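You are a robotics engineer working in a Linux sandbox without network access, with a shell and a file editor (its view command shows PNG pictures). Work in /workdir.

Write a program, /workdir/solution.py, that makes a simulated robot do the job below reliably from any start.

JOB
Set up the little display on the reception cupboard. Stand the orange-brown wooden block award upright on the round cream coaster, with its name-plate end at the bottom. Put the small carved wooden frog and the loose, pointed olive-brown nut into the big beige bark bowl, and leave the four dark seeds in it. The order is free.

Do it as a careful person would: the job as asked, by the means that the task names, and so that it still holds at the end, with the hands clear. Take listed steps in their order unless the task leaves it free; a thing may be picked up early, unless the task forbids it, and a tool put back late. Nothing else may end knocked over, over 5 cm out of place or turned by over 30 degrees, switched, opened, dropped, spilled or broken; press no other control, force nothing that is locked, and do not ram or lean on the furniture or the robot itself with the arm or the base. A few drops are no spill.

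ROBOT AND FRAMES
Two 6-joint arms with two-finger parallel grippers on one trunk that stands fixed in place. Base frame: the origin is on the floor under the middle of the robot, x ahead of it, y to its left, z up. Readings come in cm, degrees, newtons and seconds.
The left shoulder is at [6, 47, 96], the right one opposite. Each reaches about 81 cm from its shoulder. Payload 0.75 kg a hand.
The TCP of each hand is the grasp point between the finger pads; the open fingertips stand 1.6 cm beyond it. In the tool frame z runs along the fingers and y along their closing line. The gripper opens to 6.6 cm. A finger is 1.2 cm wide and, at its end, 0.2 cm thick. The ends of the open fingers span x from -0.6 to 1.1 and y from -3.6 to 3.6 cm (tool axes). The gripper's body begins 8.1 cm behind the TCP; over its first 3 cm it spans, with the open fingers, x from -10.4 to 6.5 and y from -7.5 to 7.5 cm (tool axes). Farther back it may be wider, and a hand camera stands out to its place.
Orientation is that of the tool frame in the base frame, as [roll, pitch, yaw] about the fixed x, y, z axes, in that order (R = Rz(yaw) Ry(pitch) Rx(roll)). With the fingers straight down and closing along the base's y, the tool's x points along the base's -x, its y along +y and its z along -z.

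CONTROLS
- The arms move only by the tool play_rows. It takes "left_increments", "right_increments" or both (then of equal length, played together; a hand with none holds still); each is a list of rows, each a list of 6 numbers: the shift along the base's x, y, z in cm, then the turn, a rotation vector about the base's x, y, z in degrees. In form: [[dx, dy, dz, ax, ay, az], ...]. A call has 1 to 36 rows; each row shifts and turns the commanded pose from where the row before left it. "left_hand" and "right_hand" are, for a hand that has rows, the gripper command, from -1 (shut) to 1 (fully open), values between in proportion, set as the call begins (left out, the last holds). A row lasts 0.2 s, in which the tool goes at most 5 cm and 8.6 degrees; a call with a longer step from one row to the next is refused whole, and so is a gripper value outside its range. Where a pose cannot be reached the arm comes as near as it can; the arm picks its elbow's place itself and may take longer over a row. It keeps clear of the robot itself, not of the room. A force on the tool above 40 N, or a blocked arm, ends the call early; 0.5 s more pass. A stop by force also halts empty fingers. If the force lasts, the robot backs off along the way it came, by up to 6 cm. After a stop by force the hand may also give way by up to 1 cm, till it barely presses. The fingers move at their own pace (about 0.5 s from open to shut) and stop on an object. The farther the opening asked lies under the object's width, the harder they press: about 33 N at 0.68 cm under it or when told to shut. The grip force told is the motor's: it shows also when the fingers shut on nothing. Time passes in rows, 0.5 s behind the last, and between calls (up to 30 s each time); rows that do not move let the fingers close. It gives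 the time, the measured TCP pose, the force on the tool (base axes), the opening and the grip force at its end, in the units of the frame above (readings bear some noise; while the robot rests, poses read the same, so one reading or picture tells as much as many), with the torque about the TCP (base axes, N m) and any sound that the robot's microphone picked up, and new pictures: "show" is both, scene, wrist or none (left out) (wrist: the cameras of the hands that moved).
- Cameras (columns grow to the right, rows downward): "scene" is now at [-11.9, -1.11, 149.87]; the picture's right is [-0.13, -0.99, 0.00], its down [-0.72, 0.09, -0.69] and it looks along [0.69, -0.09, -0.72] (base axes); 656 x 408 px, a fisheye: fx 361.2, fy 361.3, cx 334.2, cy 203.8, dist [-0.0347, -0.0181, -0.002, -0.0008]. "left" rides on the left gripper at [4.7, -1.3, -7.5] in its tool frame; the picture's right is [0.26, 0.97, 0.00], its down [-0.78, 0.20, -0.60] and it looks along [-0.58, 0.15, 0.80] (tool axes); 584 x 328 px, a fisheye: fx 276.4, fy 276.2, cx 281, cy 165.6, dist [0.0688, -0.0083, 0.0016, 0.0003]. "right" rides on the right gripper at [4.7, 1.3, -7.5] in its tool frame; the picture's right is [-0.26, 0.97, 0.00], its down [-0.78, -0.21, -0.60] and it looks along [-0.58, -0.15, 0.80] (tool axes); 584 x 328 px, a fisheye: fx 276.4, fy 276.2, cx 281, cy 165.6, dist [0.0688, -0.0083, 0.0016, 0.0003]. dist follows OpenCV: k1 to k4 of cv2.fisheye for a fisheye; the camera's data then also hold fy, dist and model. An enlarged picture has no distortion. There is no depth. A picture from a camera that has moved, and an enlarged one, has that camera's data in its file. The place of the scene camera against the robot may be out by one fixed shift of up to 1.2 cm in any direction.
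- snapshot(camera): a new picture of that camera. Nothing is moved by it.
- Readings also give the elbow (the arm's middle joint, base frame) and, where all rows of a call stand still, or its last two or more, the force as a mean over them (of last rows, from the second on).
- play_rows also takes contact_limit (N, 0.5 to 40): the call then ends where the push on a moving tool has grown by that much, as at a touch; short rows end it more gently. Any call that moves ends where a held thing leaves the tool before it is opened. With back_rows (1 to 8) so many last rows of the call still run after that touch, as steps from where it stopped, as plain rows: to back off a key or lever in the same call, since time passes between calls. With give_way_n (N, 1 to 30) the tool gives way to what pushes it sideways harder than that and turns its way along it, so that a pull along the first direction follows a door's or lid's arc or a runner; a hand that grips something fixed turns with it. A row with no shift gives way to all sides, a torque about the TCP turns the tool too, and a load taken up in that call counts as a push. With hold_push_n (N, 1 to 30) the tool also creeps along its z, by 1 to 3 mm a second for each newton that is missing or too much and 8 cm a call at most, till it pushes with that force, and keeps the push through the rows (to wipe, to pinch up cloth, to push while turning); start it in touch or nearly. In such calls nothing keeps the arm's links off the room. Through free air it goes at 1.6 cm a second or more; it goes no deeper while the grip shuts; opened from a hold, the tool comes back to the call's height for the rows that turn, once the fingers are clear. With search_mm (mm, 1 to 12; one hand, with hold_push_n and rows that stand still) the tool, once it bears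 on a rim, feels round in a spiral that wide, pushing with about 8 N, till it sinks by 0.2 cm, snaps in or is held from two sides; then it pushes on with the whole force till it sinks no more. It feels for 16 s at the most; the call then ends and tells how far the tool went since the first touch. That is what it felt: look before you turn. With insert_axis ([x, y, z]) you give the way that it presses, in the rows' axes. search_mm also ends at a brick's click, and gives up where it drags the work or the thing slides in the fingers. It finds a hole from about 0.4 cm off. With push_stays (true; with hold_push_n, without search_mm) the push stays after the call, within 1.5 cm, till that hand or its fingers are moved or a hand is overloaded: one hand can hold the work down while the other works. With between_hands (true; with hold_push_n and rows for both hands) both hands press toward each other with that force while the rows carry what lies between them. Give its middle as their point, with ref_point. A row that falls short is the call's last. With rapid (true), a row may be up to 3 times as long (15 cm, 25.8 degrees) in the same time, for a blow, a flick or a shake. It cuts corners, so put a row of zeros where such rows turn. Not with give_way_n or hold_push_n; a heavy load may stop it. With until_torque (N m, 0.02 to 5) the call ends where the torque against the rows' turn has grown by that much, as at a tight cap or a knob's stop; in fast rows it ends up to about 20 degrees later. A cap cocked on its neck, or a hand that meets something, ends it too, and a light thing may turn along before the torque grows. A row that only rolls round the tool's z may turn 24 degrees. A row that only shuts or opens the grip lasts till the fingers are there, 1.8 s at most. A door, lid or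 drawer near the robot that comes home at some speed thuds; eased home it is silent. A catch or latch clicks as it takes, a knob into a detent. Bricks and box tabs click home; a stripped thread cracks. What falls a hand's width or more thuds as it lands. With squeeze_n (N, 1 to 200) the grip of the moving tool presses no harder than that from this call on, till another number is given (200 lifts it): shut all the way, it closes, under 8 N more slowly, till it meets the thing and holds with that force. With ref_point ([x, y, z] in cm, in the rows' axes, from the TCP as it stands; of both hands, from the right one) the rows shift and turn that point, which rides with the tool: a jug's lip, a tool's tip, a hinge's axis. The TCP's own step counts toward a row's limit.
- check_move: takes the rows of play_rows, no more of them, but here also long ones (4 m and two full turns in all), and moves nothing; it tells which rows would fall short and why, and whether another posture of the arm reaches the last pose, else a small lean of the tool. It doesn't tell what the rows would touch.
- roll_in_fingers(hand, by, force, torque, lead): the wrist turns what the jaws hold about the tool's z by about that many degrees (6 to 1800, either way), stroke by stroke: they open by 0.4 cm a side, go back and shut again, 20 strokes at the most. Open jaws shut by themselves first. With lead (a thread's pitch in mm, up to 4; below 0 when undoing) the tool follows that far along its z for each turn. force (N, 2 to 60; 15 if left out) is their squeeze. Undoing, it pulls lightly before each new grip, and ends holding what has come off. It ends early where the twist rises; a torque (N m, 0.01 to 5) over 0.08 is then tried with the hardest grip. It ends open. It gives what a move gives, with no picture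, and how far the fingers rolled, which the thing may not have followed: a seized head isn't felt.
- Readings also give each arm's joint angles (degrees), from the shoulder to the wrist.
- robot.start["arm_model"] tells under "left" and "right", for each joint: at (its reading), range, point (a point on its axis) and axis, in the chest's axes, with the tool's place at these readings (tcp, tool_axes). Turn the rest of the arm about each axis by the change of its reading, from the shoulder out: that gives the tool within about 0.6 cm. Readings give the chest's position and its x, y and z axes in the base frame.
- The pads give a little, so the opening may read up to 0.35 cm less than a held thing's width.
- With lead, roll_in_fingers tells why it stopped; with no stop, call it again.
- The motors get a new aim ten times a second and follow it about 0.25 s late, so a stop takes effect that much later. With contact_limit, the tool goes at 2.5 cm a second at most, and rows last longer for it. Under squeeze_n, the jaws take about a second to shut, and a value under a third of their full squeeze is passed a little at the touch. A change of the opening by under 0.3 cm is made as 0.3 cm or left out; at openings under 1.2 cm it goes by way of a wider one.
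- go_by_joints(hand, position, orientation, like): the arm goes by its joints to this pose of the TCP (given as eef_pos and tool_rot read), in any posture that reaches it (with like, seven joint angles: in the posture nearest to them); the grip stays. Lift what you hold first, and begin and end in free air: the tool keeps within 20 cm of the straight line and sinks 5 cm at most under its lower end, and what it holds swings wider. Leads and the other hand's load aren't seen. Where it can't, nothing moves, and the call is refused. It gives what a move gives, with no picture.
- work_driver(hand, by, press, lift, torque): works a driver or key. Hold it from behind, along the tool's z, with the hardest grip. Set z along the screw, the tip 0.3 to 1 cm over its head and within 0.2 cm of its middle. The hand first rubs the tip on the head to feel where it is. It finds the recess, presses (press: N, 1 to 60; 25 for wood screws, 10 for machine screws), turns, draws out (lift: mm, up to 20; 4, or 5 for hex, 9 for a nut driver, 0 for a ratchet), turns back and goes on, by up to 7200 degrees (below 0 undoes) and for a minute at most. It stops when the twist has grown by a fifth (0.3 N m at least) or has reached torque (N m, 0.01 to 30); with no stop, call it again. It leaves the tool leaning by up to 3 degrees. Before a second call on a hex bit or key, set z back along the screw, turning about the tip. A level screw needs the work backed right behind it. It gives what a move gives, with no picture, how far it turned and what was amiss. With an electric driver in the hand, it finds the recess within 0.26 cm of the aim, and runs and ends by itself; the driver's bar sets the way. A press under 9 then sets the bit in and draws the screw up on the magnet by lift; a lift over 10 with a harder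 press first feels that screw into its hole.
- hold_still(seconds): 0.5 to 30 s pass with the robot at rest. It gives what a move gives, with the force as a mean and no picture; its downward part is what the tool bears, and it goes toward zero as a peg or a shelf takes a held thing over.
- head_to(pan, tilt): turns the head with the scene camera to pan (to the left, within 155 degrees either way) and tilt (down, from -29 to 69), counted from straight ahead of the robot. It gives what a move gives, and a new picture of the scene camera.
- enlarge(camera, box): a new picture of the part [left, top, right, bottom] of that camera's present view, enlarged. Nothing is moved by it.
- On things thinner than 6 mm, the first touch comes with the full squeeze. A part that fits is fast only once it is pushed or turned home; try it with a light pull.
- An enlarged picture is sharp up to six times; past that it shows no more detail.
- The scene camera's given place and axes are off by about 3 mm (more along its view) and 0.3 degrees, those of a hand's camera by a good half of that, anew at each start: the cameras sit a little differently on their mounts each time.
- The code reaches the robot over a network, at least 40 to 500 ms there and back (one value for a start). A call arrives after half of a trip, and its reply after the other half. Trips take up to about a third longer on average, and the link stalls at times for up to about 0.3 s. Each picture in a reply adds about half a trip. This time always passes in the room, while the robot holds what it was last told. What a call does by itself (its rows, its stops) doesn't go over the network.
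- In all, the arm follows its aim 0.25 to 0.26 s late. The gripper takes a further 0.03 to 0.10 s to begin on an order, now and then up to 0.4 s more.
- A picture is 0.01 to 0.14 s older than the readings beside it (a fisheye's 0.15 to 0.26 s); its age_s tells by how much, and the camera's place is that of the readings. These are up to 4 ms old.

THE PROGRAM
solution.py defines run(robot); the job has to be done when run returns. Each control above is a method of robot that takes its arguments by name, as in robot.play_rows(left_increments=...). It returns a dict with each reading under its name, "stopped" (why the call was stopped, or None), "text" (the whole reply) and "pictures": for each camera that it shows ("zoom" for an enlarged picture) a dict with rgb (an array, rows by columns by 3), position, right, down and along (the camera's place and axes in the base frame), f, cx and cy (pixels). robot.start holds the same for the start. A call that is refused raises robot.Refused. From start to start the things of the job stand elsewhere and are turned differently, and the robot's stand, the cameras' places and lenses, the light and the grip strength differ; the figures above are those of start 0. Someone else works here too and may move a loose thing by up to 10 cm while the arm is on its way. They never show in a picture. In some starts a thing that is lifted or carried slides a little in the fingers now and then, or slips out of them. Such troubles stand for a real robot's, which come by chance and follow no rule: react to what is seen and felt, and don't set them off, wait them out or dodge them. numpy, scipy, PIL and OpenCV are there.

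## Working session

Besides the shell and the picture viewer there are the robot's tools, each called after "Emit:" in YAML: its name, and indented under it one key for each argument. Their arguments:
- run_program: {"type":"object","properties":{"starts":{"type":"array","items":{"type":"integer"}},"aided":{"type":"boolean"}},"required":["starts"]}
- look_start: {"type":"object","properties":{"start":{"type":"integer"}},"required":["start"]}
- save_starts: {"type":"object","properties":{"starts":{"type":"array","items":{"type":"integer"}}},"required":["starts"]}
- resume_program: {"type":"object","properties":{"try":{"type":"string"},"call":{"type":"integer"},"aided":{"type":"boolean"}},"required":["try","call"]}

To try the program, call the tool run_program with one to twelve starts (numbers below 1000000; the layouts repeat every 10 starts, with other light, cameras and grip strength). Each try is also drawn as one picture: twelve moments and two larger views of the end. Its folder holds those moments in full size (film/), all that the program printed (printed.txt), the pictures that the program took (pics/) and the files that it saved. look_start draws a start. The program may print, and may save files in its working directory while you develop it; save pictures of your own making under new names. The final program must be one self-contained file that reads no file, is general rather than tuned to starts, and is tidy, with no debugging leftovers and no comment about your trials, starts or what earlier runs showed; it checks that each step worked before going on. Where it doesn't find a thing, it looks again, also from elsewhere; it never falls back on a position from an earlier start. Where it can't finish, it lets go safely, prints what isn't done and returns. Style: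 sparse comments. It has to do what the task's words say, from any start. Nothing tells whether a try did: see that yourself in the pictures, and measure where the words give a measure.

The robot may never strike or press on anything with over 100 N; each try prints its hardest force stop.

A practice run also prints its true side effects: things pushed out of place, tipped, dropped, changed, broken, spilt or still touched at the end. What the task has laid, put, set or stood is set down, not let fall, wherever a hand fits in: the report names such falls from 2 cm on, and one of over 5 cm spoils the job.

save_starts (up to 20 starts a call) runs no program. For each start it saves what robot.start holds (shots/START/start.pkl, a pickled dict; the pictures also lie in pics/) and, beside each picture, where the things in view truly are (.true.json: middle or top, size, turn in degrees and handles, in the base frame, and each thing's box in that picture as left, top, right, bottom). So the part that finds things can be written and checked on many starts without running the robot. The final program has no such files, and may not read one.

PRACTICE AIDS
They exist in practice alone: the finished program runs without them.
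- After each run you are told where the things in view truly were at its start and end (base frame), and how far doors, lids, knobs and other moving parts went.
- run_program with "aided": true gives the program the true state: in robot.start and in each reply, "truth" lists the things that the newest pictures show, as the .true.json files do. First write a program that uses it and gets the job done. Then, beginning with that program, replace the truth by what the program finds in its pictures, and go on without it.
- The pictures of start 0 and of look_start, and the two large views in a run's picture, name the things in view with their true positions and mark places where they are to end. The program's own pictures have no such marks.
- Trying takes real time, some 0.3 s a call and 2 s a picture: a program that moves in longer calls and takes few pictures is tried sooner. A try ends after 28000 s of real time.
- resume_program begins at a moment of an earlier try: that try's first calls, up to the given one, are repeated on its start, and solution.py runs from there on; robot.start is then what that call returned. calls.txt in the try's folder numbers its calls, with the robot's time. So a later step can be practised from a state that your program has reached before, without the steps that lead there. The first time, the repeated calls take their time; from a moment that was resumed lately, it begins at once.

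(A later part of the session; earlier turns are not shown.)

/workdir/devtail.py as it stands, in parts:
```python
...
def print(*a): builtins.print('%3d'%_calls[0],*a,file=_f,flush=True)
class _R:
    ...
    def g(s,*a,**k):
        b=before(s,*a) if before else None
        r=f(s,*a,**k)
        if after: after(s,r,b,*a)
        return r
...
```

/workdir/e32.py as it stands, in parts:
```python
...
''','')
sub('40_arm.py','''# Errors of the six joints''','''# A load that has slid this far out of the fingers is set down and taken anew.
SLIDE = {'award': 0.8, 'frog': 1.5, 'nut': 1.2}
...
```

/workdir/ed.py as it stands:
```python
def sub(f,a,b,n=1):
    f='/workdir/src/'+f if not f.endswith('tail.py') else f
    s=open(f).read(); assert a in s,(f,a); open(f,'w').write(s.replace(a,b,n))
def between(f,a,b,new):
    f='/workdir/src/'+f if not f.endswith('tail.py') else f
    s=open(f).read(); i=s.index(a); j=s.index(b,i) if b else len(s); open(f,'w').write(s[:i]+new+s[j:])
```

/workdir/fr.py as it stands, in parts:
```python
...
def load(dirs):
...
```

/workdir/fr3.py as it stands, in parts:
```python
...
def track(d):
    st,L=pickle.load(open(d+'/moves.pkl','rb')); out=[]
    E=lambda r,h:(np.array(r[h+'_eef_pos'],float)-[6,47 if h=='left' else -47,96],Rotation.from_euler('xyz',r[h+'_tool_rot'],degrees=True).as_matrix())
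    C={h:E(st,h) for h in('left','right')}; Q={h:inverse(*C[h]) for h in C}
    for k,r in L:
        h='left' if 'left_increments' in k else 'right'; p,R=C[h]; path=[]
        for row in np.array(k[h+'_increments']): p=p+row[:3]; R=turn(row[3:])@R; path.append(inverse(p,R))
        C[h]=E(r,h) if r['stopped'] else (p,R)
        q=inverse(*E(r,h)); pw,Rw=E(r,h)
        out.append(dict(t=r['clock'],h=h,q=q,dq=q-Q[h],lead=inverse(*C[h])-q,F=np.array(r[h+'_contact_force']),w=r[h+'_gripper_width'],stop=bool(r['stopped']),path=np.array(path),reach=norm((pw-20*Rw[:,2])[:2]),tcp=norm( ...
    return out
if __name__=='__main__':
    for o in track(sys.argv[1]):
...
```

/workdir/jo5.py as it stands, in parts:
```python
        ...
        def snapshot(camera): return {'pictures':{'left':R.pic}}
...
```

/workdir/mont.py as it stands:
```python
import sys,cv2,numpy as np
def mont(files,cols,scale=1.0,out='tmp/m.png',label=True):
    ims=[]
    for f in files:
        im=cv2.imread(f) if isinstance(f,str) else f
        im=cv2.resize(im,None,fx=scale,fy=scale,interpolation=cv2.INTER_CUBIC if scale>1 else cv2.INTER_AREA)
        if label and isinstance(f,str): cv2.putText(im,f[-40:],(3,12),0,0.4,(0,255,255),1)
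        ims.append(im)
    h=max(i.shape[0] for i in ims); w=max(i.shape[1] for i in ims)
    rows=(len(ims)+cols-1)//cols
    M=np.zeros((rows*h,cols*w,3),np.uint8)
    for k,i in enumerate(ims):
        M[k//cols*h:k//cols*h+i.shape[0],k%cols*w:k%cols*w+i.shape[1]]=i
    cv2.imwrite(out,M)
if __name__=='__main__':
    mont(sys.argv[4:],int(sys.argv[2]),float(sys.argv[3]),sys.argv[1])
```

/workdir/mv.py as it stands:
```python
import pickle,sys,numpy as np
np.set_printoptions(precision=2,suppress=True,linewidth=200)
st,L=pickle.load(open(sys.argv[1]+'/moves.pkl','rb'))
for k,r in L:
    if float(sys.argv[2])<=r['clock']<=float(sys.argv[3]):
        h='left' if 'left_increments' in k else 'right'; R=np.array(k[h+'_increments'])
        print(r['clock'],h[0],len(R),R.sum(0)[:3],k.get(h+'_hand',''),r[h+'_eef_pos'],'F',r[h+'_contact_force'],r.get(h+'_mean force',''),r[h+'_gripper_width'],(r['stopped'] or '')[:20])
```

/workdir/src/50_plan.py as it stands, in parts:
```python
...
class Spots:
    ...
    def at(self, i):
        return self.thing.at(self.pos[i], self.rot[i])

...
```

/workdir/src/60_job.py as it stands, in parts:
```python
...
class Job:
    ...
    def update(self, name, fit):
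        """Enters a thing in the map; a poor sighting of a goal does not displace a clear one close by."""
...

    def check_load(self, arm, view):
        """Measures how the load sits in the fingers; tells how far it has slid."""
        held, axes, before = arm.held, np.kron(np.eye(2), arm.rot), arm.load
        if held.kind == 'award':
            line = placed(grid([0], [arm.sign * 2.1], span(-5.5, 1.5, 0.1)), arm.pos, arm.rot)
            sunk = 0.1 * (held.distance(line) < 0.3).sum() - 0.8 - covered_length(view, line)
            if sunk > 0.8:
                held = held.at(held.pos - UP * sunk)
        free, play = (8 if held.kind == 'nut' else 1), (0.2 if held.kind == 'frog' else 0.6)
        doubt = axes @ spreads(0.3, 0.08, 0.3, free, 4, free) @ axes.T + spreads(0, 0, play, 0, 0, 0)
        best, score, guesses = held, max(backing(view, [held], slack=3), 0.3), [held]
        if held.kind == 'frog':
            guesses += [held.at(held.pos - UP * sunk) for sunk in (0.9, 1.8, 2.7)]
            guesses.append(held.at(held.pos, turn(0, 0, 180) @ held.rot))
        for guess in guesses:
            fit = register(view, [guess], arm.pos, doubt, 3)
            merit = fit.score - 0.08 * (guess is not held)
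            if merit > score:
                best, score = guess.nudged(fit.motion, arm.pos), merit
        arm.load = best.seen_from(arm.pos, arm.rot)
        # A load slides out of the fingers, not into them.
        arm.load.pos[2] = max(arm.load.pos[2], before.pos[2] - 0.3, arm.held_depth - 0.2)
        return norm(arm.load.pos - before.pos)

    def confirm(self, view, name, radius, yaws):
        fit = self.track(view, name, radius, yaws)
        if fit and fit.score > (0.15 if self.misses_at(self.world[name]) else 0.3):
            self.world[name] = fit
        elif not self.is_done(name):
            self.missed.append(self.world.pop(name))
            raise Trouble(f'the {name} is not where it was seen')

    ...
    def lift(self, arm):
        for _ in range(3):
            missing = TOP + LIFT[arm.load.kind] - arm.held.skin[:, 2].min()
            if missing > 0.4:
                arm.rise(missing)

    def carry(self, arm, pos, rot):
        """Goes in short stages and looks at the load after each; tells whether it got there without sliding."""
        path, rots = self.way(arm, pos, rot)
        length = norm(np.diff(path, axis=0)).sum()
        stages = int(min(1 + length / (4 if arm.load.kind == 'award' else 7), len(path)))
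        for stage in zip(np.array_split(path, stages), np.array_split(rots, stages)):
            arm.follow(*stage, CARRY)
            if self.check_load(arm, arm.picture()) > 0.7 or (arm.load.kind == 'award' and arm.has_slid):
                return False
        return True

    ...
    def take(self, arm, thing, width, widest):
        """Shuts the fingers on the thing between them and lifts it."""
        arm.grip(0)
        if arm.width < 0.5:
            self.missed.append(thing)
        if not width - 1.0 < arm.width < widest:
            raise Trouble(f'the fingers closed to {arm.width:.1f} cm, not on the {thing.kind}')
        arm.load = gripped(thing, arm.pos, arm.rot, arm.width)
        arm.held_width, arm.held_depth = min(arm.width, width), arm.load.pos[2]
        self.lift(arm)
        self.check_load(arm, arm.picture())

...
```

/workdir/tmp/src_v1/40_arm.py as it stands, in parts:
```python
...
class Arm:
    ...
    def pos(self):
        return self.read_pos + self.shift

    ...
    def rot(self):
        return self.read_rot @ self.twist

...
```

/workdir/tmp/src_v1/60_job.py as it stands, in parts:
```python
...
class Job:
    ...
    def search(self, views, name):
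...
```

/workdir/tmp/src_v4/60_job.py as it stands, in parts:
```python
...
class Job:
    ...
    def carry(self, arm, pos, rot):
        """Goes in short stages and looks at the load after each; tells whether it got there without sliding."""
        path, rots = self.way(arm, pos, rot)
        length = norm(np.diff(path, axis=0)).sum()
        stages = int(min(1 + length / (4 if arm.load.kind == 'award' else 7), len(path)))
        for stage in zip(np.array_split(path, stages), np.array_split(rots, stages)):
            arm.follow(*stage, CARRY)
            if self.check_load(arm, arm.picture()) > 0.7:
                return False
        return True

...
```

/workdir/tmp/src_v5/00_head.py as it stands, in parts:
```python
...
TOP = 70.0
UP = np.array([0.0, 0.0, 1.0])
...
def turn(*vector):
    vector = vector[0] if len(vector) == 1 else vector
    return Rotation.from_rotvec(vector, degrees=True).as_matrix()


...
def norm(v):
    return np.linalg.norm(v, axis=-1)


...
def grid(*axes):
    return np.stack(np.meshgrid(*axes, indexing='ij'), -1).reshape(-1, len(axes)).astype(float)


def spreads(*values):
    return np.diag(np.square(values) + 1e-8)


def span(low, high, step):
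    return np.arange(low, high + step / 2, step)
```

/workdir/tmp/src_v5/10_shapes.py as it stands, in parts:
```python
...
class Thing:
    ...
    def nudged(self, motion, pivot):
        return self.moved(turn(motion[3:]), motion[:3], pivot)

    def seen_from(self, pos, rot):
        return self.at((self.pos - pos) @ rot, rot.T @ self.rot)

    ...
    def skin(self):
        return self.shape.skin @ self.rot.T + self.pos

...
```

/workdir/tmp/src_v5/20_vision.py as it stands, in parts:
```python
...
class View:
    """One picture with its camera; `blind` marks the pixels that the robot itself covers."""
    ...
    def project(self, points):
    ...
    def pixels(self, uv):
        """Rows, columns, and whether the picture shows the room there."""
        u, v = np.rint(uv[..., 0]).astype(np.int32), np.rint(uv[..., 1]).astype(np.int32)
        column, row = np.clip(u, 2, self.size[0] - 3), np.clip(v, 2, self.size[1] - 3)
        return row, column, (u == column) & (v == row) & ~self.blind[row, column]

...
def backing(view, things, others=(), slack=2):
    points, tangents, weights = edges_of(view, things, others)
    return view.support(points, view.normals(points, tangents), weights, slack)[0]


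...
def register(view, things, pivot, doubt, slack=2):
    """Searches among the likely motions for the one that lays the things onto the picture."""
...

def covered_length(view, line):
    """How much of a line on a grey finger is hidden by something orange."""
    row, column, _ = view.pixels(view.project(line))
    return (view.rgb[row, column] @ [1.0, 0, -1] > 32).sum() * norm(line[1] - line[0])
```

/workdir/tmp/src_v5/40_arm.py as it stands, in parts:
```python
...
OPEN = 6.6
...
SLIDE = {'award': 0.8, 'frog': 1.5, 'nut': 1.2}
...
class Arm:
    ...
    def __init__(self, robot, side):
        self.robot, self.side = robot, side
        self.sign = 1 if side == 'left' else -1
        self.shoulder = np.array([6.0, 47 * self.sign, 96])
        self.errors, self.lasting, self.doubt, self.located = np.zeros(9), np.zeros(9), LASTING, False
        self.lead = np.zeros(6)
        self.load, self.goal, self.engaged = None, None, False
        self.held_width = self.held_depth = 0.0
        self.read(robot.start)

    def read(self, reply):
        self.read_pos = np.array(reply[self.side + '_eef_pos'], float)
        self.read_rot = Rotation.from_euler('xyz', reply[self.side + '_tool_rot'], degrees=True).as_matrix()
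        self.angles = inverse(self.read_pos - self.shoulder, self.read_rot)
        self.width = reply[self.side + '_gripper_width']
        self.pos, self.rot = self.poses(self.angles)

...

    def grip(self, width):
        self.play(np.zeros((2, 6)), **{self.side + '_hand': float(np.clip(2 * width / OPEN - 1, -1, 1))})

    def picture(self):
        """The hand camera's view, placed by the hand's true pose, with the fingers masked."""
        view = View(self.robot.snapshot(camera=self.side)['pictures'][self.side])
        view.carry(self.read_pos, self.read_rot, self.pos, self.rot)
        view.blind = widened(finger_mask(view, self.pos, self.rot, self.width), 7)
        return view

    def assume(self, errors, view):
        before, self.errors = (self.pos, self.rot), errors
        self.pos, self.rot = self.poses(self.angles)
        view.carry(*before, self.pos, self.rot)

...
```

View /workdir/tmp/m.png

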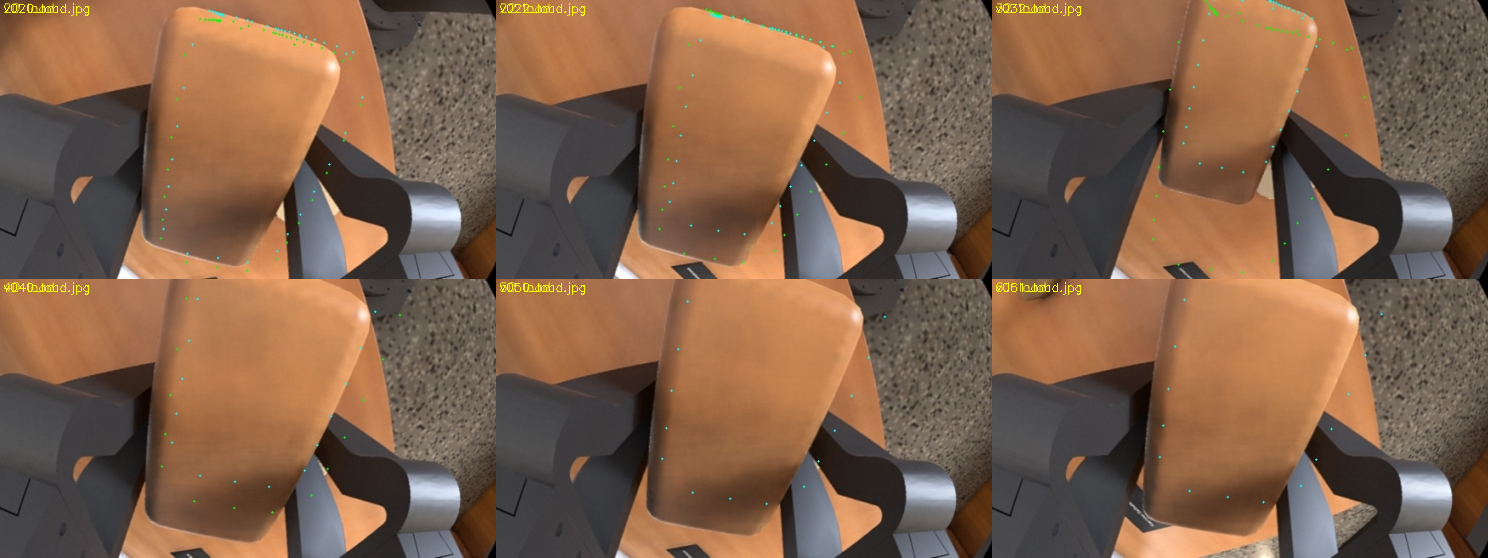

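View /workdir/tmp/m2.png

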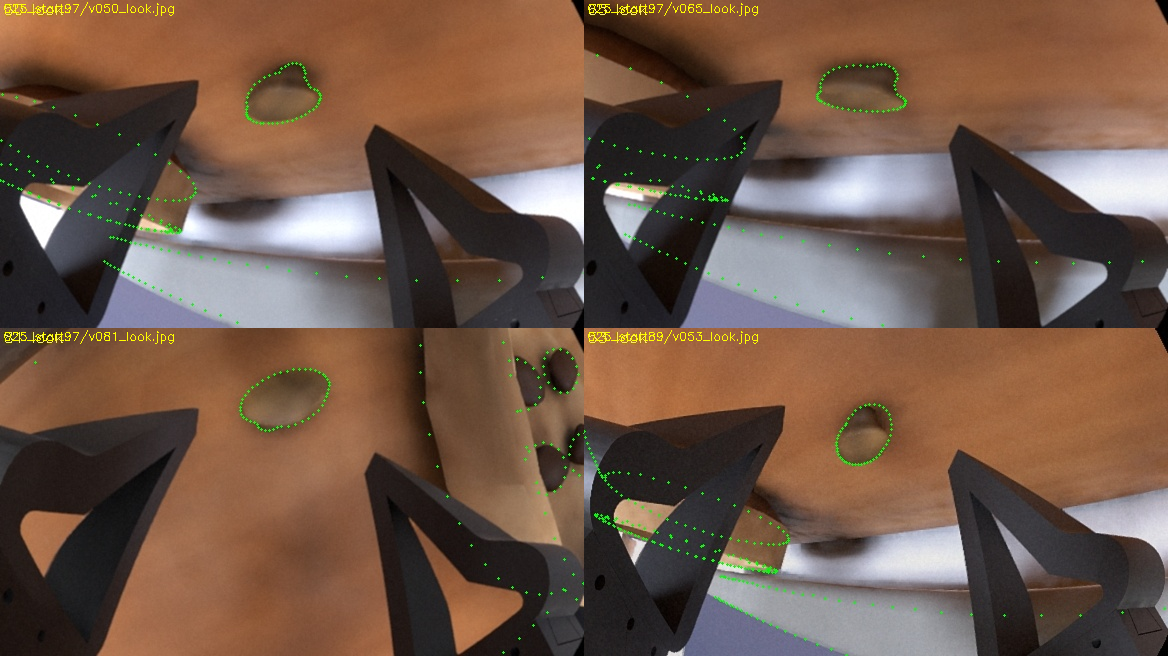

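```bash
cd /workdir && cat > t29.py <<'E'
import re,glob,collections
S=collections.defaultdict(lambda:[0,0])
for d in sorted(glob.glob('runs/*')):
    try: L=open(d+'/out.txt').read().split('\n')
    except: continue
    cur=None
    for l in L:
        m=re.search(r'PLAN (\w+) (\w+) \w+ c[\d.]+ g([\d.]+) lean(-?\d+) tilt(-?\d+) o([\d.]+)',l)
        if m: cur=m
        m=re.search(r'shut ([\d.]+)',l)
        if m and cur and cur[2]=='nut':
            k=(abs(int(cur[4])),float(cur[6])); S[k][0]+=1
            if float(m[1])<1: S[k][1]+=1; print(d,l.split()[0],cur[0])
            cur=None
for k in sorted(S): print(k,S[k],end=' | ')
E
python3 t29.py; echo; python3 mv.py runs/025_start97 100 118; sed -n 48,57p runs/025_start97/calls.txt; sed -n 52,62p runs/025_start89/calls.txt; ls runs/025_start88/pics | head -20; head -50 e33.py
```

```text
runs/017_start30 271 PLAN right nut bowl c1.7 g1.0 lean0 tilt0 o5.4
runs/017_start30 287 PLAN right nut bowl c1.8 g1.1 lean0 tilt0 o5.4
runs/017_start30 303 PLAN right nut bowl c1.8 g1.1 lean0 tilt0 o5.4
runs/017_start30 319 PLAN right nut bowl c1.8 g1.2 lean0 tilt0 o5.4
runs/017_start38 122 PLAN right nut bowl c3.1 g2.7 lean-16 tilt6 o4.6
runs/017_start38 138 PLAN right nut bowl c3.1 g2.7 lean-16 tilt6 o4.6
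runs/017_start38 154 PLAN right nut bowl c3.1 g2.7 lean-16 tilt6 o4.6
runs/017_start38 170 PLAN right nut bowl c3.1 g2.7 lean-16 tilt6 o4.6
runs/017_start38 185 PLAN right nut bowl c3.1 g2.7 lean-16 tilt6 o4.6
runs/017_start38 201 PLAN right nut bowl c3.1 g2.7 lean-16 tilt6 o4.6
runs/017_start38 217 PLAN right nut bowl c3.1 g2.7 lean-16 tilt6 o4.6
runs/025_start89 60 PLAN left nut right c2.4 g0.9 lean-32 tilt-0 o5.7
runs/025_start97 55 PLAN left nut right c3.6 g3.0 lean-32 tilt-0 o6.3
runs/025_start97 71 PLAN left nut right c7.7 g7.2 lean-40 tilt5 o6.6
(0, 5.4) [34, 4] | (0, 5.7) [3, 0] | (0, 6.3) [3, 0] | (0, 6.6) [9, 0] | (8, 5.4) [27, 0] | (8, 5.7) [3, 0] | (8, 6.6) [3, 0] | (16, 4.6) [7, 7] | (16, 5.4) [42, 0] | (16, 5.7) [3, 0] | (16, 6.0) [1, 0] | (16, 6.3) [1, 0] | (16, 6.6) [2, 0] | (24, 4.9) [2, 0] | (24, 5.4) [15, 0] | (24, 5.7) [1, 0] | (24, 6.0) [1, 0] | (24, 6.3) [1, 0] | (24, 6.6) [2, 0] | (32, 4.9) [3, 0] | (32, 5.4) [38, 0] | (32, 5.7) [11, 1] | (32, 6.0) [5, 0] | (32, 6.3) [1, 1] | (40, 5.4) [4, 0] | (40, 5.7) [7, 0] | (40, 6.0) [1, 0] | (40, 6.6) [2, 1] | 
101.9 l 2 [0. 0. 0.] 0.9090909090909094 [51.7, 10.17, 76.55] F [14.7, -10.5, -9.4] [16.08, -12.24, -10.11] 6.25 
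104.1 l 7 [ 1.3  -1.64 -4.17]  [53.51, 8.63, 74.61] F [-15.6, 12.8, 6.4]  6.25 
106.1 l 6 [ 0.86 -0.89 -1.69]  [54.28, 7.7, 72.97] F [-17.8, 13.9, 7.2]  6.25 
107.6 l 3 [ 0.61 -0.03 -0.71]  [54.71, 7.45, 72.22] F [-19.0, 12.4, 7.0]  6.25 
109.4 l 2 [0. 0. 0.] -1.0 [54.75, 7.42, 72.25] F [-9.1, 5.3, 6.7] [-12.78, 9.02, 6.75] 0.0 
111.6 l 2 [0. 0. 0.] -0.6363636363636364 [54.77, 7.49, 72.24] F [2.8, -1.2, -0.6] [2.61, -1.14, -0.43] 1.18 
115.0 l 12 [ 0.23 -0.57  9.9 ]  [54.8, 7.34, 79.17] F [4.8, -3.9, -9.0]  1.18 
48 93.6 s snapshot
49 99.3 s play_rows
50 99.6 s snapshot
51 101.9 s play_rows
52 104.1 s play_rows
53 106.1 s play_rows
54 107.6 s play_rows
55 109.4 s play_rows
56 111.6 s play_rows
57 115.0 s play_rows
52 84.9 s play_rows
53 85.1 s snapshot
54 87.4 s play_rows
55 89.5 s play_rows
56 91.0 s play_rows
57 93.0 s play_rows
58 94.3 s play_rows
59 95.6 s play_rows
60 97.0 s play_rows
61 98.3 s play_rows
62 101.4 s play_rows
000_left.json
000_left.png
000_right.json
000_right.png
000_scene.json
000_scene.png
004_scene.json
004_scene.png
005_zoom.json
005_zoom.png
006_zoom.json
006_zoom.png
010_left.json
010_left.png
013_left.json
013_left.png
015_left.json
015_left.png
026_left.json
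026_left.png
from ed import *
sub('50_plan.py','''SKEWS = span(-48, 48, 12)
''','')
sub('50_plan.py','''SKEWS if thing.kind == 'nut' else [0], [2.6, 1.5]).T''','''span(-84, 84, 12) if thing.kind == 'nut' else [0], [2.6, 1.5]).T''')
sub('50_plan.py','''    rough = (extra + strain(arm, pos, rot) + 0.6 * (lean / 30) ** 2 + (tilt / 10) ** 2 + (skew / 20) ** 2
             + 0.6 * (spare < 2) + excess(back, 0.8, 1.35))''','''    rough = (extra + strain(arm, pos, rot) + 0.6 * (lean / 30) ** 2 + (tilt / 10) ** 2
             + 4.5 * np.sin(np.radians(skew)) ** 2 + 0.6 * (spare < 2) + excess(back, 0.8, 1.35))''')
sub('50_plan.py','''excess(np.abs(cupboard.local(goal)[:, 0] - 15), 5, 10)''','''excess(np.abs(cupboard.local(goal)[:, 0] - 14), 3, 8)''')
sub('50_plan.py','''def gripped(thing, pos, rot):
    """The thing in the tool's frame, as the closing fingers will centre and square it."""
    _, point, across, _ = pinches(thing)[0]
    point, across = (point - pos) @ rot, across @ rot
    square = np.degrees(np.cross(across, [0, np.sign(across[1]), 0]))
    if thing.kind == 'nut':
        square = rot[2] * (square @ rot[2])
''','''def gripped(thing, pos, rot, width):
    """The thing in the tool's frame, as fingers that close to this width centre and square it."""
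    _, point, across, girth = pinches(thing)[0]
    point, across = (point - pos) @ rot, across @ rot
    square = np.degrees(np.cross(across, [0, np.sign(across[1]), 0]))
    if thing.kind == 'nut':
        square = rot[2] * (square @ rot[2]) * (width < girth + 0.5)
''')
sub('50_plan.py','''def setting(arm, load, rot, spots, things):''','''def setting(arm, load, rot, width, spots, things):''')
sub('50_plan.py','''    width = pinches(spots.at(0))[0].width + 1.0
    roll''','''    roll''')
sub('50_plan.py','''pose_cost(arm, p + UP * z, r, width, things) for z in rises], 0) - strain(arm, p, r)''','''pose_cost(arm, p + UP * z, r, width + 1.1, things) for z in rises], 0) - strain(arm, p, r)''')
sub('60_job.py','''            load = gripped(thing, grasp.pos, grasp.rot)
            i, cost = setting(arm, load, grasp.rot, spots, things)''','''            load = gripped(thing, grasp.pos, grasp.rot, grasp.width)
            i, cost = setting(arm, load, grasp.rot, grasp.width, spots, things)''')
sub('60_job.py','''gripped(thing, arm.pos, arm.rot)''','''gripped(thing, arm.pos, arm.rot, arm.width)''')
sub('60_job.py','''setting(arm, arm.load, arm.rot, spots, self.others())''','''setting(arm, arm.load, arm.rot, arm.width, spots, self.others())''')
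between('devtail.py','def _skewtest(j):','_run=run\n','')
sub('devtail.py',"MODE='skew'","MODE=''")
sub('t5.py'.replace('t5.py','../t5.py'),"gripped(th,g.pos,g.rot)","gripped(th,g.pos,g.rot,g.width)")
sub('../t5.py',"g.pos+g.rot@[1,0,-6]","g.pos+g.rot@[1,0,-7 if p.name=='award' else -6]")
sub('../t5.py',"pos+UP*6,","pos+UP*7.5,")
sub('../t5.py',"if p.cost>2.2 or p.name=='frog' or '!!' in line: print","print")
```

```bash
cd /workdir && cat > exp_nut.py <<'E'
import numpy as np
VARIANT='@V@'
def nut(r):
    return [(t['centre'],t.get('yaw'),t.get('tilt')) for t in r.get('truth',[]) if 'nut' in t['name']]
def run(robot):
    z=[[0]*6]*2
    r=robot.snapshot(camera='left'); print('before',r['left_eef_pos'],r['left_tool_rot'],nut(r))
    if VARIANT=='steps':
        for w in (5.2,4.6,4.0,3.4,2.8,2.0,0):
            r=robot.play_rows(left_increments=z,left_hand=2*w/6.6-1,show='wrist'); print(w,r['left_gripper_width'],r['left_finger_force'],nut(r))
    elif VARIANT=='slow':
        r=robot.play_rows(left_increments=z,left_hand=-1,squeeze_n=5,show='wrist'); print(r['clock'],r['left_gripper_width'],r['left_finger_force'],nut(r))
        r=robot.play_rows(left_increments=z,left_hand=-1,squeeze_n=200,show='wrist'); print(r['clock'],r['left_gripper_width'],r['left_finger_force'],nut(r))
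    else:
        r=robot.play_rows(left_increments=z,left_hand=-1,show='wrist'); print(r['left_gripper_width'],r['left_finger_force'],nut(r))
    r=robot.play_rows(left_increments=[[0,0,.8,0,0,0]]*6,show='wrist'); print('lifted',r['left_gripper_width'],nut(r))
E
sed 's/@V@/steps/' exp_nut.py > solution.py
```

```text
(no output)
```

Emit:
resume_program:
  try: "025_start97"
  call: 54
  aided: true

```text
start 97: the program crashed; ended at 108 s after 1 calls; force stops 0; side effects: none; picture: runs/026_start97/film.png
truly, at the start (base frame, cm): gum block award middle [44.2, 6.2, 76.2], turned 65.0 degrees; coaster middle [39.5, 13.9, 70.2], turned -52.0 degrees; wooden frog middle [41.6, -33.3, 72.5], turned 36.0 degrees; paperbark bowl middle [53.6, -17.3, 73.9], turned -135.0 degrees; bunya nut middle [55.6, 6.9, 71.2], turned 11.0 degrees; black bean seed middle [50.4, -20.5, 72.5], turned -135.0 degrees; black bean seed middle [50.5, -14.1, 72.5], turned 75.0 degrees; black bean seed middle [56.8, -20.5, 72.5], turned -65.0 degrees; black bean seed middle [56.8, -14.2, 72.5], turned 5.0 degrees; screen standby key middle [66.6, -44.4, 81.8], slid to -0.0 (shut 0.0, open 0.3); document folder middle [56.4, -50.6, 70.6], turned -87.0 degrees
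truly, at the end (base frame, cm): gum block award middle [39.4, 14.3, 76.7], turned 65.0 degrees; coaster middle [39.6, 13.9, 70.2], turned -52.0 degrees; wooden frog middle [41.6, -33.3, 72.5], turned 36.0 degrees; paperbark bowl middle [53.6, -17.3, 73.9], turned -135.0 degrees; bunya nut middle [55.6, 6.9, 71.2], turned 11.0 degrees; black bean seed middle [56.8, -14.2, 72.5], turned 5.0 degrees; black bean seed middle [50.5, -14.1, 72.5], turned 75.0 degrees; black bean seed middle [56.8, -20.5, 72.5], turned -65.0 degrees; black bean seed middle [50.4, -20.5, 72.5], turned -135.0 degrees; business card middle [60.2, 40.0, 70.1], turned -85.0 degrees
truly, parts that move: screen standby key slides from 0 (shut) to 3 (open) mm: -0 at the start, -0 to -0 on the way, -0 at the end
Traceback (most recent call last):
  File "solution.py", line 7, in run
    r=robot.snapshot(camera='left'); print('before',r['left_eef_pos'],r['left_tool_rot'],nut(r))
                                                    ~^^^^^^^^^^^^^^^^
KeyError: 'left_eef_pos'
```

```bash
cd /workdir && sed -i "s/print('before',r\['left_eef_pos'\],r\['left_tool_rot'\],nut(r))/print('before',nut(r))/" exp_nut.py && sed 's/@V@/steps/' exp_nut.py > solution.py
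```

```text
(no output)
```

Emit:
resume_program:
  try: "025_start97"
  call: 54
  aided: true

```text
start 97: the program ran to its end; ended at 121 s after 9 calls; force stops 0; side effects: nut is still touched; picture: runs/027_start97/film.png
truly, at the start (base frame, cm): gum block award middle [44.2, 6.2, 76.2], turned 65.0 degrees; coaster middle [39.5, 13.9, 70.2], turned -52.0 degrees; wooden frog middle [41.6, -33.3, 72.5], turned 36.0 degrees; paperbark bowl middle [53.6, -17.3, 73.9], turned -135.0 degrees; bunya nut middle [55.6, 6.9, 71.2], turned 11.0 degrees; black bean seed middle [50.4, -20.5, 72.5], turned -135.0 degrees; black bean seed middle [50.5, -14.1, 72.5], turned 75.0 degrees; black bean seed middle [56.8, -20.5, 72.5], turned -65.0 degrees; black bean seed middle [56.8, -14.2, 72.5], turned 5.0 degrees; screen standby key middle [66.6, -44.4, 81.8], slid to -0.0 (shut 0.0, open 0.3); document folder middle [56.4, -50.6, 70.6], turned -87.0 degrees
truly, at the end (base frame, cm): gum block award middle [39.4, 14.3, 76.7], turned 65.0 degrees; coaster middle [39.6, 13.9, 70.2], turned -52.0 degrees; wooden frog middle [41.6, -33.3, 72.5], turned 36.0 degrees; paperbark bowl middle [53.6, -17.3, 73.9], turned -135.0 degrees; bunya nut middle [55.3, 7.4, 73.7], turned 32.0 degrees; black bean seed middle [56.8, -14.2, 72.5], turned 5.0 degrees; black bean seed middle [50.5, -14.1, 72.5], turned 75.0 degrees; black bean seed middle [56.8, -20.5, 72.5], turned -65.0 degrees; black bean seed middle [50.4, -20.5, 72.5], turned -135.0 degrees; business card middle [60.2, 40.0, 70.1], turned -85.0 degrees
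truly, parts that move: screen standby key slides from 0 (shut) to 3 (open) mm: -0 at the start, -0 to -0 on the way, -0 at the end
before [([55.6, 6.9, 71.2], 11.0, 0)]
5.2 5.18 0.0 [([55.6, 6.9, 71.2], 11.0, 0)]
4.6 4.59 0.1 [([55.6, 6.9, 71.2], 11.0, 0)]
4.0 3.96 0.0 [([55.6, 6.9, 71.2], 11.0, 0)]
3.4 3.37 0.1 [([55.6, 7.0, 71.2], 11.0, 0)]
2.8 2.77 0.5 [([55.7, 7.2, 71.3], 27.0, 6)]
2.0 2.55 24.1 [([55.7, 7.2, 71.4], 31.0, 10)]
0 2.55 23.9 [([55.7, 7.2, 71.4], 31.0, 10)]
lifted 2.55 [([55.3, 7.4, 73.7], 32.0, 11)]
```

```bash
cd /workdir && sed 's/@V@/fast/' exp_nut.py > solution.py; cd runs/027_start97; ls pics; python3 ../../mont.py /workdir/tmp/m.png 3 0.7 $(ls pics/*_left.png | sed -n '2p;5p;6p;7p;8p;10p')
```

```text
072_left.json
072_left.png
073_left.json
073_left.png
074_left.json
074_left.png
075_left.json
075_left.png
077_left.json
077_left.png
078_left.json
078_left.png
079_left.json
079_left.png
080_left.json
080_left.png
082_left.json
082_left.png
```

Emit:
resume_program:
  try: "025_start97"
  call: 54
  aided: true

```text
start 97: the program ran to its end; ended at 112 s after 3 calls; force stops 0; side effects: none; picture: runs/028_start97/film.png
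truly, at the start (base frame, cm): gum block award middle [44.2, 6.2, 76.2], turned 65.0 degrees; coaster middle [39.5, 13.9, 70.2], turned -52.0 degrees; wooden frog middle [41.6, -33.3, 72.5], turned 36.0 degrees; paperbark bowl middle [53.6, -17.3, 73.9], turned -135.0 degrees; bunya nut middle [55.6, 6.9, 71.2], turned 11.0 degrees; black bean seed middle [50.4, -20.5, 72.5], turned -135.0 degrees; black bean seed middle [50.5, -14.1, 72.5], turned 75.0 degrees; black bean seed middle [56.8, -20.5, 72.5], turned -65.0 degrees; black bean seed middle [56.8, -14.2, 72.5], turned 5.0 degrees; screen standby key middle [66.6, -44.4, 81.8], slid to -0.0 (shut 0.0, open 0.3); document folder middle [56.4, -50.6, 70.6], turned -87.0 degrees
truly, at the end (base frame, cm): gum block award middle [39.4, 14.3, 76.7], turned 65.0 degrees; coaster middle [39.6, 13.9, 70.2], turned -52.0 degrees; wooden frog middle [41.6, -33.3, 72.5], turned 36.0 degrees; paperbark bowl middle [53.6, -17.3, 73.9], turned -135.0 degrees; bunya nut middle [62.5, 5.0, 71.2], turned -119.0 degrees; black bean seed middle [56.8, -14.2, 72.5], turned 5.0 degrees; black bean seed middle [50.5, -14.1, 72.5], turned 75.0 degrees; black bean seed middle [56.8, -20.5, 72.5], turned -65.0 degrees; black bean seed middle [50.4, -20.5, 72.5], turned -135.0 degrees; business card middle [60.2, 40.0, 70.1], turned -85.0 degrees
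truly, parts that move: screen standby key slides from 0 (shut) to 3 (open) mm: -0 at the start, -0 to -0 on the way, -0 at the end
before [([55.6, 6.9, 71.2], 11.0, 0)]
0.0 20.3 [([62.5, 5.0, 71.2], -119.0, 0)]
lifted 0.0 [([62.5, 5.0, 71.2], -119.0, 0)]
```

View /workdir/tmp/m.png

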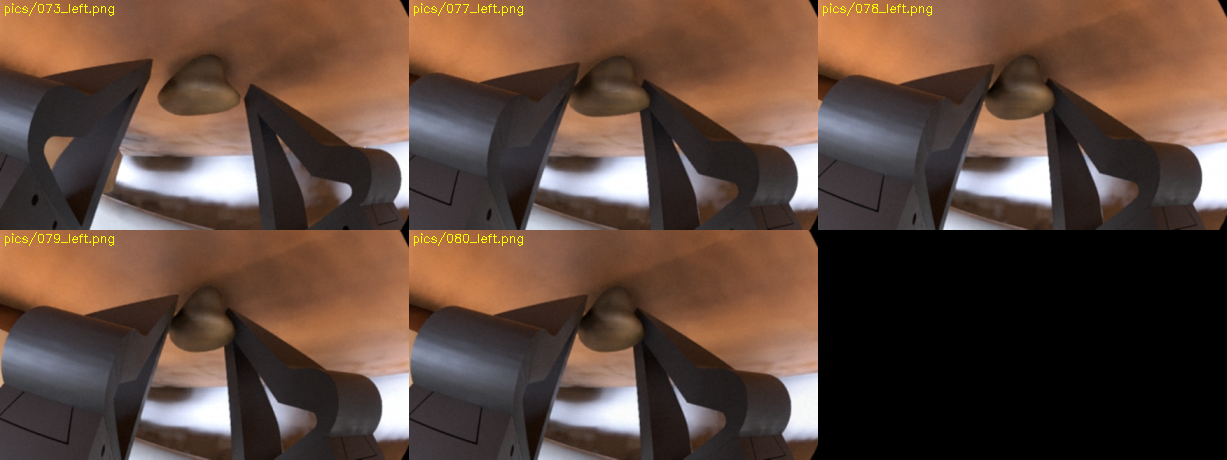

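```bash
cd /workdir && sed 's/@V@/slow/' exp_nut.py > solution.py; sed -n 66,72p runs/025_start97/calls.txt
```

```text
66 143.9 s play_rows
67 145.7 s play_rows
68 147.4 s play_rows
69 148.8 s play_rows
70 150.2 s play_rows
71 151.9 s play_rows
72 154.6 s play_rows
```

Emit:
resume_program:
  try: "025_start97"
  call: 54
  aided: true

```text
start 97: the program ran to its end; ended at 116 s after 4 calls; force stops 0; side effects: nut is still touched; picture: runs/029_start97/film.png
truly, at the start (base frame, cm): gum block award middle [44.2, 6.2, 76.2], turned 65.0 degrees; coaster middle [39.5, 13.9, 70.2], turned -52.0 degrees; wooden frog middle [41.6, -33.3, 72.5], turned 36.0 degrees; paperbark bowl middle [53.6, -17.3, 73.9], turned -135.0 degrees; bunya nut middle [55.6, 6.9, 71.2], turned 11.0 degrees; black bean seed middle [50.4, -20.5, 72.5], turned -135.0 degrees; black bean seed middle [50.5, -14.1, 72.5], turned 75.0 degrees; black bean seed middle [56.8, -20.5, 72.5], turned -65.0 degrees; black bean seed middle [56.8, -14.2, 72.5], turned 5.0 degrees; screen standby key middle [66.6, -44.4, 81.8], slid to -0.0 (shut 0.0, open 0.3); document folder middle [56.4, -50.6, 70.6], turned -87.0 degrees
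truly, at the end (base frame, cm): gum block award middle [39.4, 14.3, 76.7], turned 65.0 degrees; coaster middle [39.6, 13.9, 70.2], turned -52.0 degrees; wooden frog middle [41.6, -33.3, 72.5], turned 36.0 degrees; paperbark bowl middle [53.6, -17.3, 73.9], turned -135.0 degrees; bunya nut middle [55.7, 7.0, 73.9], turned 42.0 degrees; black bean seed middle [56.8, -14.2, 72.5], turned 5.0 degrees; black bean seed middle [50.5, -14.1, 72.5], turned 75.0 degrees; black bean seed middle [56.8, -20.5, 72.5], turned -65.0 degrees; black bean seed middle [50.4, -20.5, 72.5], turned -135.0 degrees; business card middle [60.2, 40.0, 70.1], turned -85.0 degrees
truly, parts that move: screen standby key slides from 0 (shut) to 3 (open) mm: -0 at the start, -0 to -0 on the way, -0 at the end
before [([55.6, 6.9, 71.2], 11.0, 0)]
111.5 2.81 3.3 [([55.8, 6.9, 71.3], 28.0, 0)]
113.0 2.66 22.7 [([55.8, 7.0, 71.3], 29.0, 2)]
lifted 2.26 [([55.8, 7.0, 73.9], 42.0, 13)]
```

Emit:
resume_program:
  try: "025_start97"
  call: 70
  aided: true

```text
start 97: the program ran to its end; ended at 160 s after 4 calls; force stops 0; side effects: none; picture: runs/030_start97/film.png
truly, at the start (base frame, cm): gum block award middle [44.2, 6.2, 76.2], turned 65.0 degrees; coaster middle [39.5, 13.9, 70.2], turned -52.0 degrees; wooden frog middle [41.6, -33.3, 72.5], turned 36.0 degrees; paperbark bowl middle [53.6, -17.3, 73.9], turned -135.0 degrees; bunya nut middle [55.6, 6.9, 71.2], turned 11.0 degrees; black bean seed middle [50.4, -20.5, 72.5], turned -135.0 degrees; black bean seed middle [50.5, -14.1, 72.5], turned 75.0 degrees; black bean seed middle [56.8, -20.5, 72.5], turned -65.0 degrees; black bean seed middle [56.8, -14.2, 72.5], turned 5.0 degrees; screen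 standby key middle [66.6, -44.4, 81.8], slid to -0.0 (shut 0.0, open 0.3); document folder middle [56.4, -50.6, 70.6], turned -87.0 degrees
truly, at the end (base frame, cm): gum block award middle [39.4, 14.3, 76.7], turned 65.0 degrees; coaster middle [39.6, 13.9, 70.2], turned -52.0 degrees; wooden frog middle [41.6, -33.3, 72.5], turned 36.0 degrees; paperbark bowl middle [53.6, -17.3, 73.9], turned -135.0 degrees; bunya nut middle [60.6, 2.4, 71.2], turned 47.0 degrees; black bean seed middle [56.8, -14.2, 72.5], turned 5.0 degrees; black bean seed middle [50.5, -14.1, 72.5], turned 75.0 degrees; black bean seed middle [56.8, -20.5, 72.5], turned -65.0 degrees; black bean seed middle [50.4, -20.5, 72.5], turned -135.0 degrees
truly, parts that move: screen standby key slides from 0 (shut) to 3 (open) mm: -0 at the start, -0 to -0 on the way, -0 at the end
before [([58.6, 3.9, 71.2], -10.0, 0)]
155.7 0.0 20.4 [([60.6, 2.4, 71.2], 47.0, 0)]
157.1 0.0 20.6 [([60.6, 2.4, 71.2], 47.0, 0)]
lifted 0.0 [([60.6, 2.4, 71.2], 47.0, 0)]
```

Emit:
resume_program:
  try: "025_start89"
  call: 59
  aided: true

```text
start 89: the program ran to its end; ended at 103 s after 4 calls; force stops 0; side effects: nut is still touched; picture: runs/031_start89/film.png
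truly, at the start (base frame, cm): gum block award middle [48.7, 8.0, 76.2], turned -7.0 degrees; coaster middle [44.8, 28.9, 70.2], turned 13.0 degrees; wooden frog middle [51.5, -34.9, 72.5], turned -135.0 degrees; paperbark bowl middle [60.7, -17.3, 73.9], turned -135.0 degrees; bunya nut middle [60.8, 11.8, 71.2], turned 27.0 degrees; black bean seed middle [57.5, -14.1, 72.5], turned 75.0 degrees; black bean seed middle [57.5, -20.5, 72.5], turned -135.0 degrees
truly, at the end (base frame, cm): gum block award middle [44.5, 28.9, 76.7], turned -7.0 degrees; coaster middle [44.8, 28.9, 70.2], turned 13.0 degrees; wooden frog middle [51.5, -34.9, 72.5], turned -135.0 degrees; paperbark bowl middle [60.7, -17.3, 73.9], turned -135.0 degrees; bunya nut middle [60.1, 11.7, 73.3], turned 36.0 degrees; black bean seed middle [57.5, -14.1, 72.5], turned 75.0 degrees; black bean seed middle [63.9, -14.2, 72.5], turned 5.0 degrees; business card middle [67.3, 40.0, 70.1], turned -85.0 degrees; black bean seed middle [57.5, -20.5, 72.5], turned -135.0 degrees; black bean seed middle [63.9, -20.5, 72.5], turned -65.0 degrees
truly, parts that move: map cupboard door turns from 0 (shut) to 100 (open) degrees: 0 at the start, 0 to 0 on the way, 0 at the end
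before [([60.8, 11.8, 71.2], 27.0, 0)]
99.2 2.35 4.3 [([60.7, 11.6, 71.2], 35.0, 0)]
100.5 2.3 22.5 [([60.7, 11.6, 71.2], 35.0, 0)]
lifted 2.27 [([60.2, 11.7, 73.3], 36.0, 1)]
```

```bash
cd /workdir && cat runs/025_start88/pics/026_left.json | head -c 600; echo; ls runs/025_start88/pics | grep png | tr '\n' ' ' | cut -c1-600; echo; grep -n -E 'snapshot|enlarge|head_to' runs/025_start88/calls.txt | head -24 | tr '\n' ';'
```

```text
{"position": [46.42, 2.2, 88.89], "right": [-0.9354, 0.3514, -0.0412], "down": [0.2884, 0.8245, 0.4868], "along": [0.2049, 0.4435, -0.8725], "f": 276.4, "cx": 281.0, "cy": 165.6, "fy": 276.2, "dist": [0.0688, -0.0083, 0.0016, 0.0003], "model": "fisheye", "age_s": 0.217}
000_left.png 000_right.png 000_scene.png 004_scene.png 005_zoom.png 006_zoom.png 010_left.png 013_left.png 015_left.png 026_left.png 028_left.png 041_left.png 051_left.png 063_left.png 066_left.png 068_left.png 070_left.png 073_left.png 074_zoom.png 075_zoom.png 076_left.png 090_left.png 092_zoom.png 093_zoom.png 097_left.png 100_left.png 110_left.png 120_left.png 122_left.png 123_zoom.png 124_zoom.png 125_left.png 138_left.png 140_zoom.png 141_zoom.png 145_left.png 148_left.png 156_left.png 158_left.png 160_left.png 162_left.png 163_left.png 176_left.png 178_zoom.png 179_zoom.png 183_right.pn

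3:3 8.4 s head_to;4:4 8.7 s enlarge;5:5 9.0 s enlarge;8:8 18.8 s snapshot;10:10 22.7 s snapshot;12:12 25.8 s snapshot;20:20 38.8 s snapshot;22:22 41.2 s snapshot;32:32 56.2 s snapshot;40:40 68.3 s snapshot;50:50 83.3 s snapshot;52:52 85.5 s snapshot;54:54 87.7 s snapshot;56:56 90.0 s snapshot;58:58 92.2 s snapshot;59:59 92.5 s enlarge;60:60 92.8 s enlarge;61:61 93.7 s snapshot;72:72 111.1 s snapshot;74:74 116.1 s enlarge;75:75 116.3 s enlarge;78:78 123.0 s snapshot;80:80 125.6 s snapshot;89:89 139.4 s snapshot;
```

```bash
cd /workdir && cat > t30.py <<'E'
from lib import *
import re,json,sys
from PIL import Image
def toolcam(side):
    s=1 if side=='left' else -1
    R=np.stack([[.26*s,.97,0],[-.78,.2*s,-.6],[-.58,.15*s,.8]],1); return np.array([4.7,-1.3*s,-7.5]),Rotation.from_matrix(R).as_matrix()
def cam_in_tool(d,side):
    st,_=pickle.load(open(d+'/moves.pkl','rb')); j=json.load(open(d+'/pics/000_%s.json'%side))
    R=Rotation.from_euler('xyz',st[side+'_tool_rot'],degrees=True).as_matrix(); p=np.array(st[side+'_eef_pos'])
    return (np.array(j['position'])-p)@R, R.T@np.stack([j[k] for k in('right','down','along')],1)
def snaps(d):
    calls=[int(l.split()[0]) for l in open(d+'/calls.txt') if 'snapshot' in l]
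    files=[f for f in sorted(glob.glob(d+'/pics/*.png')) if re.search('left|right',f) and '/000_' not in f]
    return dict(zip(calls,files))
def view_of(d,f):
    side='left' if 'left' in f else 'right'; j=json.load(open(f[:-3]+'json')); p,R=cam_in_tool(d,side)
    j.update(position=p,right=R[:,0],down=R[:,1],along=R[:,2],rgb=np.array(Image.open(f).convert('RGB'))); return View(j),side
def award_loads(d):
    S=snaps(d)
    for l in open(d+'/out.txt'):
        m=re.match(r'\s*(\d+)\s+(load|SLID) award d \[(.*?)\].* w ([\d.]+) at \[(.*?)\] sc([\d.]+)(?: true \[(.*?)\])?',l)
        if m: yield m,S[int(m[1])]
        elif ' shut ' in l: yield None,None
if __name__=='__main__':
  for d in sorted(sum((glob.glob(a) for a in sys.argv[1:]),[])):
    out=[]
    for m,f in award_loads(d):
        if m is None: out.append('|'); continue
        v,side=view_of(d,f); s=1 if side=='left' else -1
        out.append('%.1f'%covered_length(v,grid([0],[s*2.1],span(-5.5,1.5,.1)))+('S' if m[2]=='SLID' else '')+('?' if float(m[6])<.5 else ''))
    print(d[5:],' '.join(out).strip('| '))
E
python3 t30.py 'runs/02[345]_*'
```

```text
023_start0 6.2 6.2 6.2 6.2 | | 5.1 5.1 5.1 5.1 5.1 5.1 5.1 5.1
023_start25 5.4 5.4 5.4 5.4 5.4 5.4 5.4 5.4
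023_start33 2.8S | 1.9S | 5.1 5.1 5.1 5.1 5.1 4.8 4.7 4.6 4.8 4.8
023_start65 5.3 5.3 5.3 5.3 5.3 5.3 5.3 5.3
023_start69 5.1 5.1 5.1 5.1 5.1 5.1 5.1 5.1
023_start77 4.8 4.8 4.8 4.8 4.8
024_start80 4.9 4.9 4.9 4.9 4.9 4.9 4.9 4.9
024_start81 4.6 4.6 4.6 4.6 4.7 4.7 4.7 4.7
024_start82 4.9 4.9 4.9 4.9 4.9 2.7S | 5.6 5.6 5.6
024_start83 4.6 4.7 4.7 4.6 4.7 4.5 4.5 4.2 4.5 4.4
024_start84 5.1 5.2 5.2 5.2 5.2 5.2 5.1 5.1
024_start85 5.4 5.4 5.4 5.4 5.4 5.4 5.4 5.4
024_start86 4.6 4.6 4.6 4.6 4.6 4.6 4.6
024_start87 4.5 4.5 4.5 4.5 4.5
025_start100 4.9 4.9 4.9 4.9 4.9 4.9 4.9 4.9
025_start102 4.9 4.9 4.9 4.9 4.9 4.9 4.9 4.9
025_start88 3.4 3.4S | 1.3S | 4.3S? | 4.2? 4.2? 4.2? 4.2? 4.2? 4.2? | 2.2S | 5.1 5.1 5.1
025_start89 5.1 5.2 5.1 5.2 5.2 5.1 5.1 5.2
025_start90 5.1 5.1 5.2 5.2 5.2 5.2 5.2 5.2
025_start92 5.0 5.0 5.0 5.0 5.0 5.0 5.0 5.0
025_start94 5.4 5.6 5.5 5.5 5.5 5.4 5.6 5.6
025_start97 5.0 5.0 5.0 5.0 5.0
```

```bash
cd /workdir && python3 - <<'E'
from ed import *
between('60_job.py',"    def check_load(self, arm, view):","    def confirm(self, view, name, radius, yaws):",'''    def check_load(self, arm, view):
        """Measures how the load sits in the fingers; tells how far it has slid."""
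        before = arm.load
        held = arm.sunken_award(view) if before.kind == 'award' else arm.fitted_load(view)
        arm.load = held.seen_from(arm.pos, arm.rot)
        # A load slides out of the fingers, not into them.
        arm.load.pos[2] = max(arm.load.pos[2], before.pos[2] - 0.3, arm.held_depth - 0.2)
        return norm(arm.load.pos - before.pos)

''')
sub('60_job.py',"if self.check_load(arm, arm.picture()) > 0.7 or (arm.load.kind == 'award' and arm.has_slid):","if self.check_load(arm, arm.picture()) > 0.7:")
sub('60_job.py','''        """Shuts the fingers on the thing between them and lifts it."""
        arm.grip(0)
''','''        """Shuts the fingers on the thing, gently at first so that it does not shoot away, and lifts it."""
        arm.grip(0, squeeze_n=5)
        arm.grip(0, squeeze_n=200)
''')
sub('60_job.py','''arm.load.pos[2]
        self.lift(arm)
''','''arm.load.pos[2]
        if thing.kind == 'award':
            arm.held_cover = arm.cover(arm.picture())
        self.lift(arm)
''')
sub('40_arm.py',"self.held_width = self.held_depth = 0.0","self.held_width = self.held_depth = self.held_cover = 0.0")
sub('40_arm.py','''    def grip(self, width):
        self.play(np.zeros((2, 6)), **{self.side + '_hand': float(np.clip(2 * width / OPEN - 1, -1, 1))})
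''','''    def grip(self, width, **options):
        self.play(np.zeros((2, 6)), **{self.side + '_hand': float(np.clip(2 * width / OPEN - 1, -1, 1))}, **options)
''')
sub('40_arm.py','''    def assume(self, errors, view):''','''    def cover(self, view):
        """The length of the grey finger pad that the orange award hides from the hand camera."""
        line = grid([0], [self.sign * 2.1], span(-5.5, 1.5, 0.1)) @ self.rot.T + self.pos
        row, column, _ = view.pixels(view.project(line))
        return 0.1 * (view.rgb[row, column] @ [1.0, 0, -1] > 32).sum()

    def sunken_award(self, view):
        held, sunk = self.held, self.held_cover - self.cover(view)
        if sunk < SLIDE['award'] + 0.15:
            return held
        self.held_cover -= sunk
        return held.at(held.pos - self.upward * min(sunk, max(held.skin[:, 2].min() - TOP, 1.5)))

    def fitted_load(self, view):
        held, axes = self.held, np.kron(np.eye(2), self.rot)
        free, play = (8, 0.6) if held.kind == 'nut' else (1, 0.2)
        doubt = axes @ spreads(0.3, 0.08, 0.3, free, 4, free) @ axes.T + spreads(0, 0, play, 0, 0, 0)
        best, score, guesses = held, max(backing(view, [held], slack=3), 0.3), [held]
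        if held.kind == 'frog':
            guesses += [held.at(held.pos - UP * sunk) for sunk in (0.9, 1.8, 2.7)]
            guesses.append(held.at(held.pos, turn(0, 0, 180) @ held.rot))
        for guess in guesses:
            fit = register(view, [guess], self.pos, doubt, 3)
            merit = fit.score - 0.08 * (guess is not held)
            if merit > score:
                best, score = guess.nudged(fit.motion, self.pos), merit
        return best

    def assume(self, errors, view):''')
s=open('src/20_vision.py').read(); i=s.index('def covered_length'); open('src/20_vision.py','w').write(s[:i])
E
tail -8 src/20_vision.py; head -3 src/30_find.py; grep -n "SLIDE" src/*.py
```

```text
                              for finger in finger_points(width) for near, far in itertools.pairwise(finger)
                              for shares in itertools.pairwise(np.linspace(0, 1, 4))))


def widened(mask, by):
    return cv2.dilate(mask, np.ones((2 * by + 1,) * 2, np.uint8)) > 0


# ---------------------------------------------------------------- finding things

# Red over green, green over blue and brightness (logarithms, against the cupboard's top), with spreads.
src/40_arm.py:14:SLIDE = {'award': 0.8, 'frog': 1.5, 'nut': 1.2}
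src/40_arm.py:77:        return self.load.pos[2] - self.held_depth > SLIDE[self.load.kind]
src/40_arm.py:177:        if sunk < SLIDE['award'] + 0.15:
```

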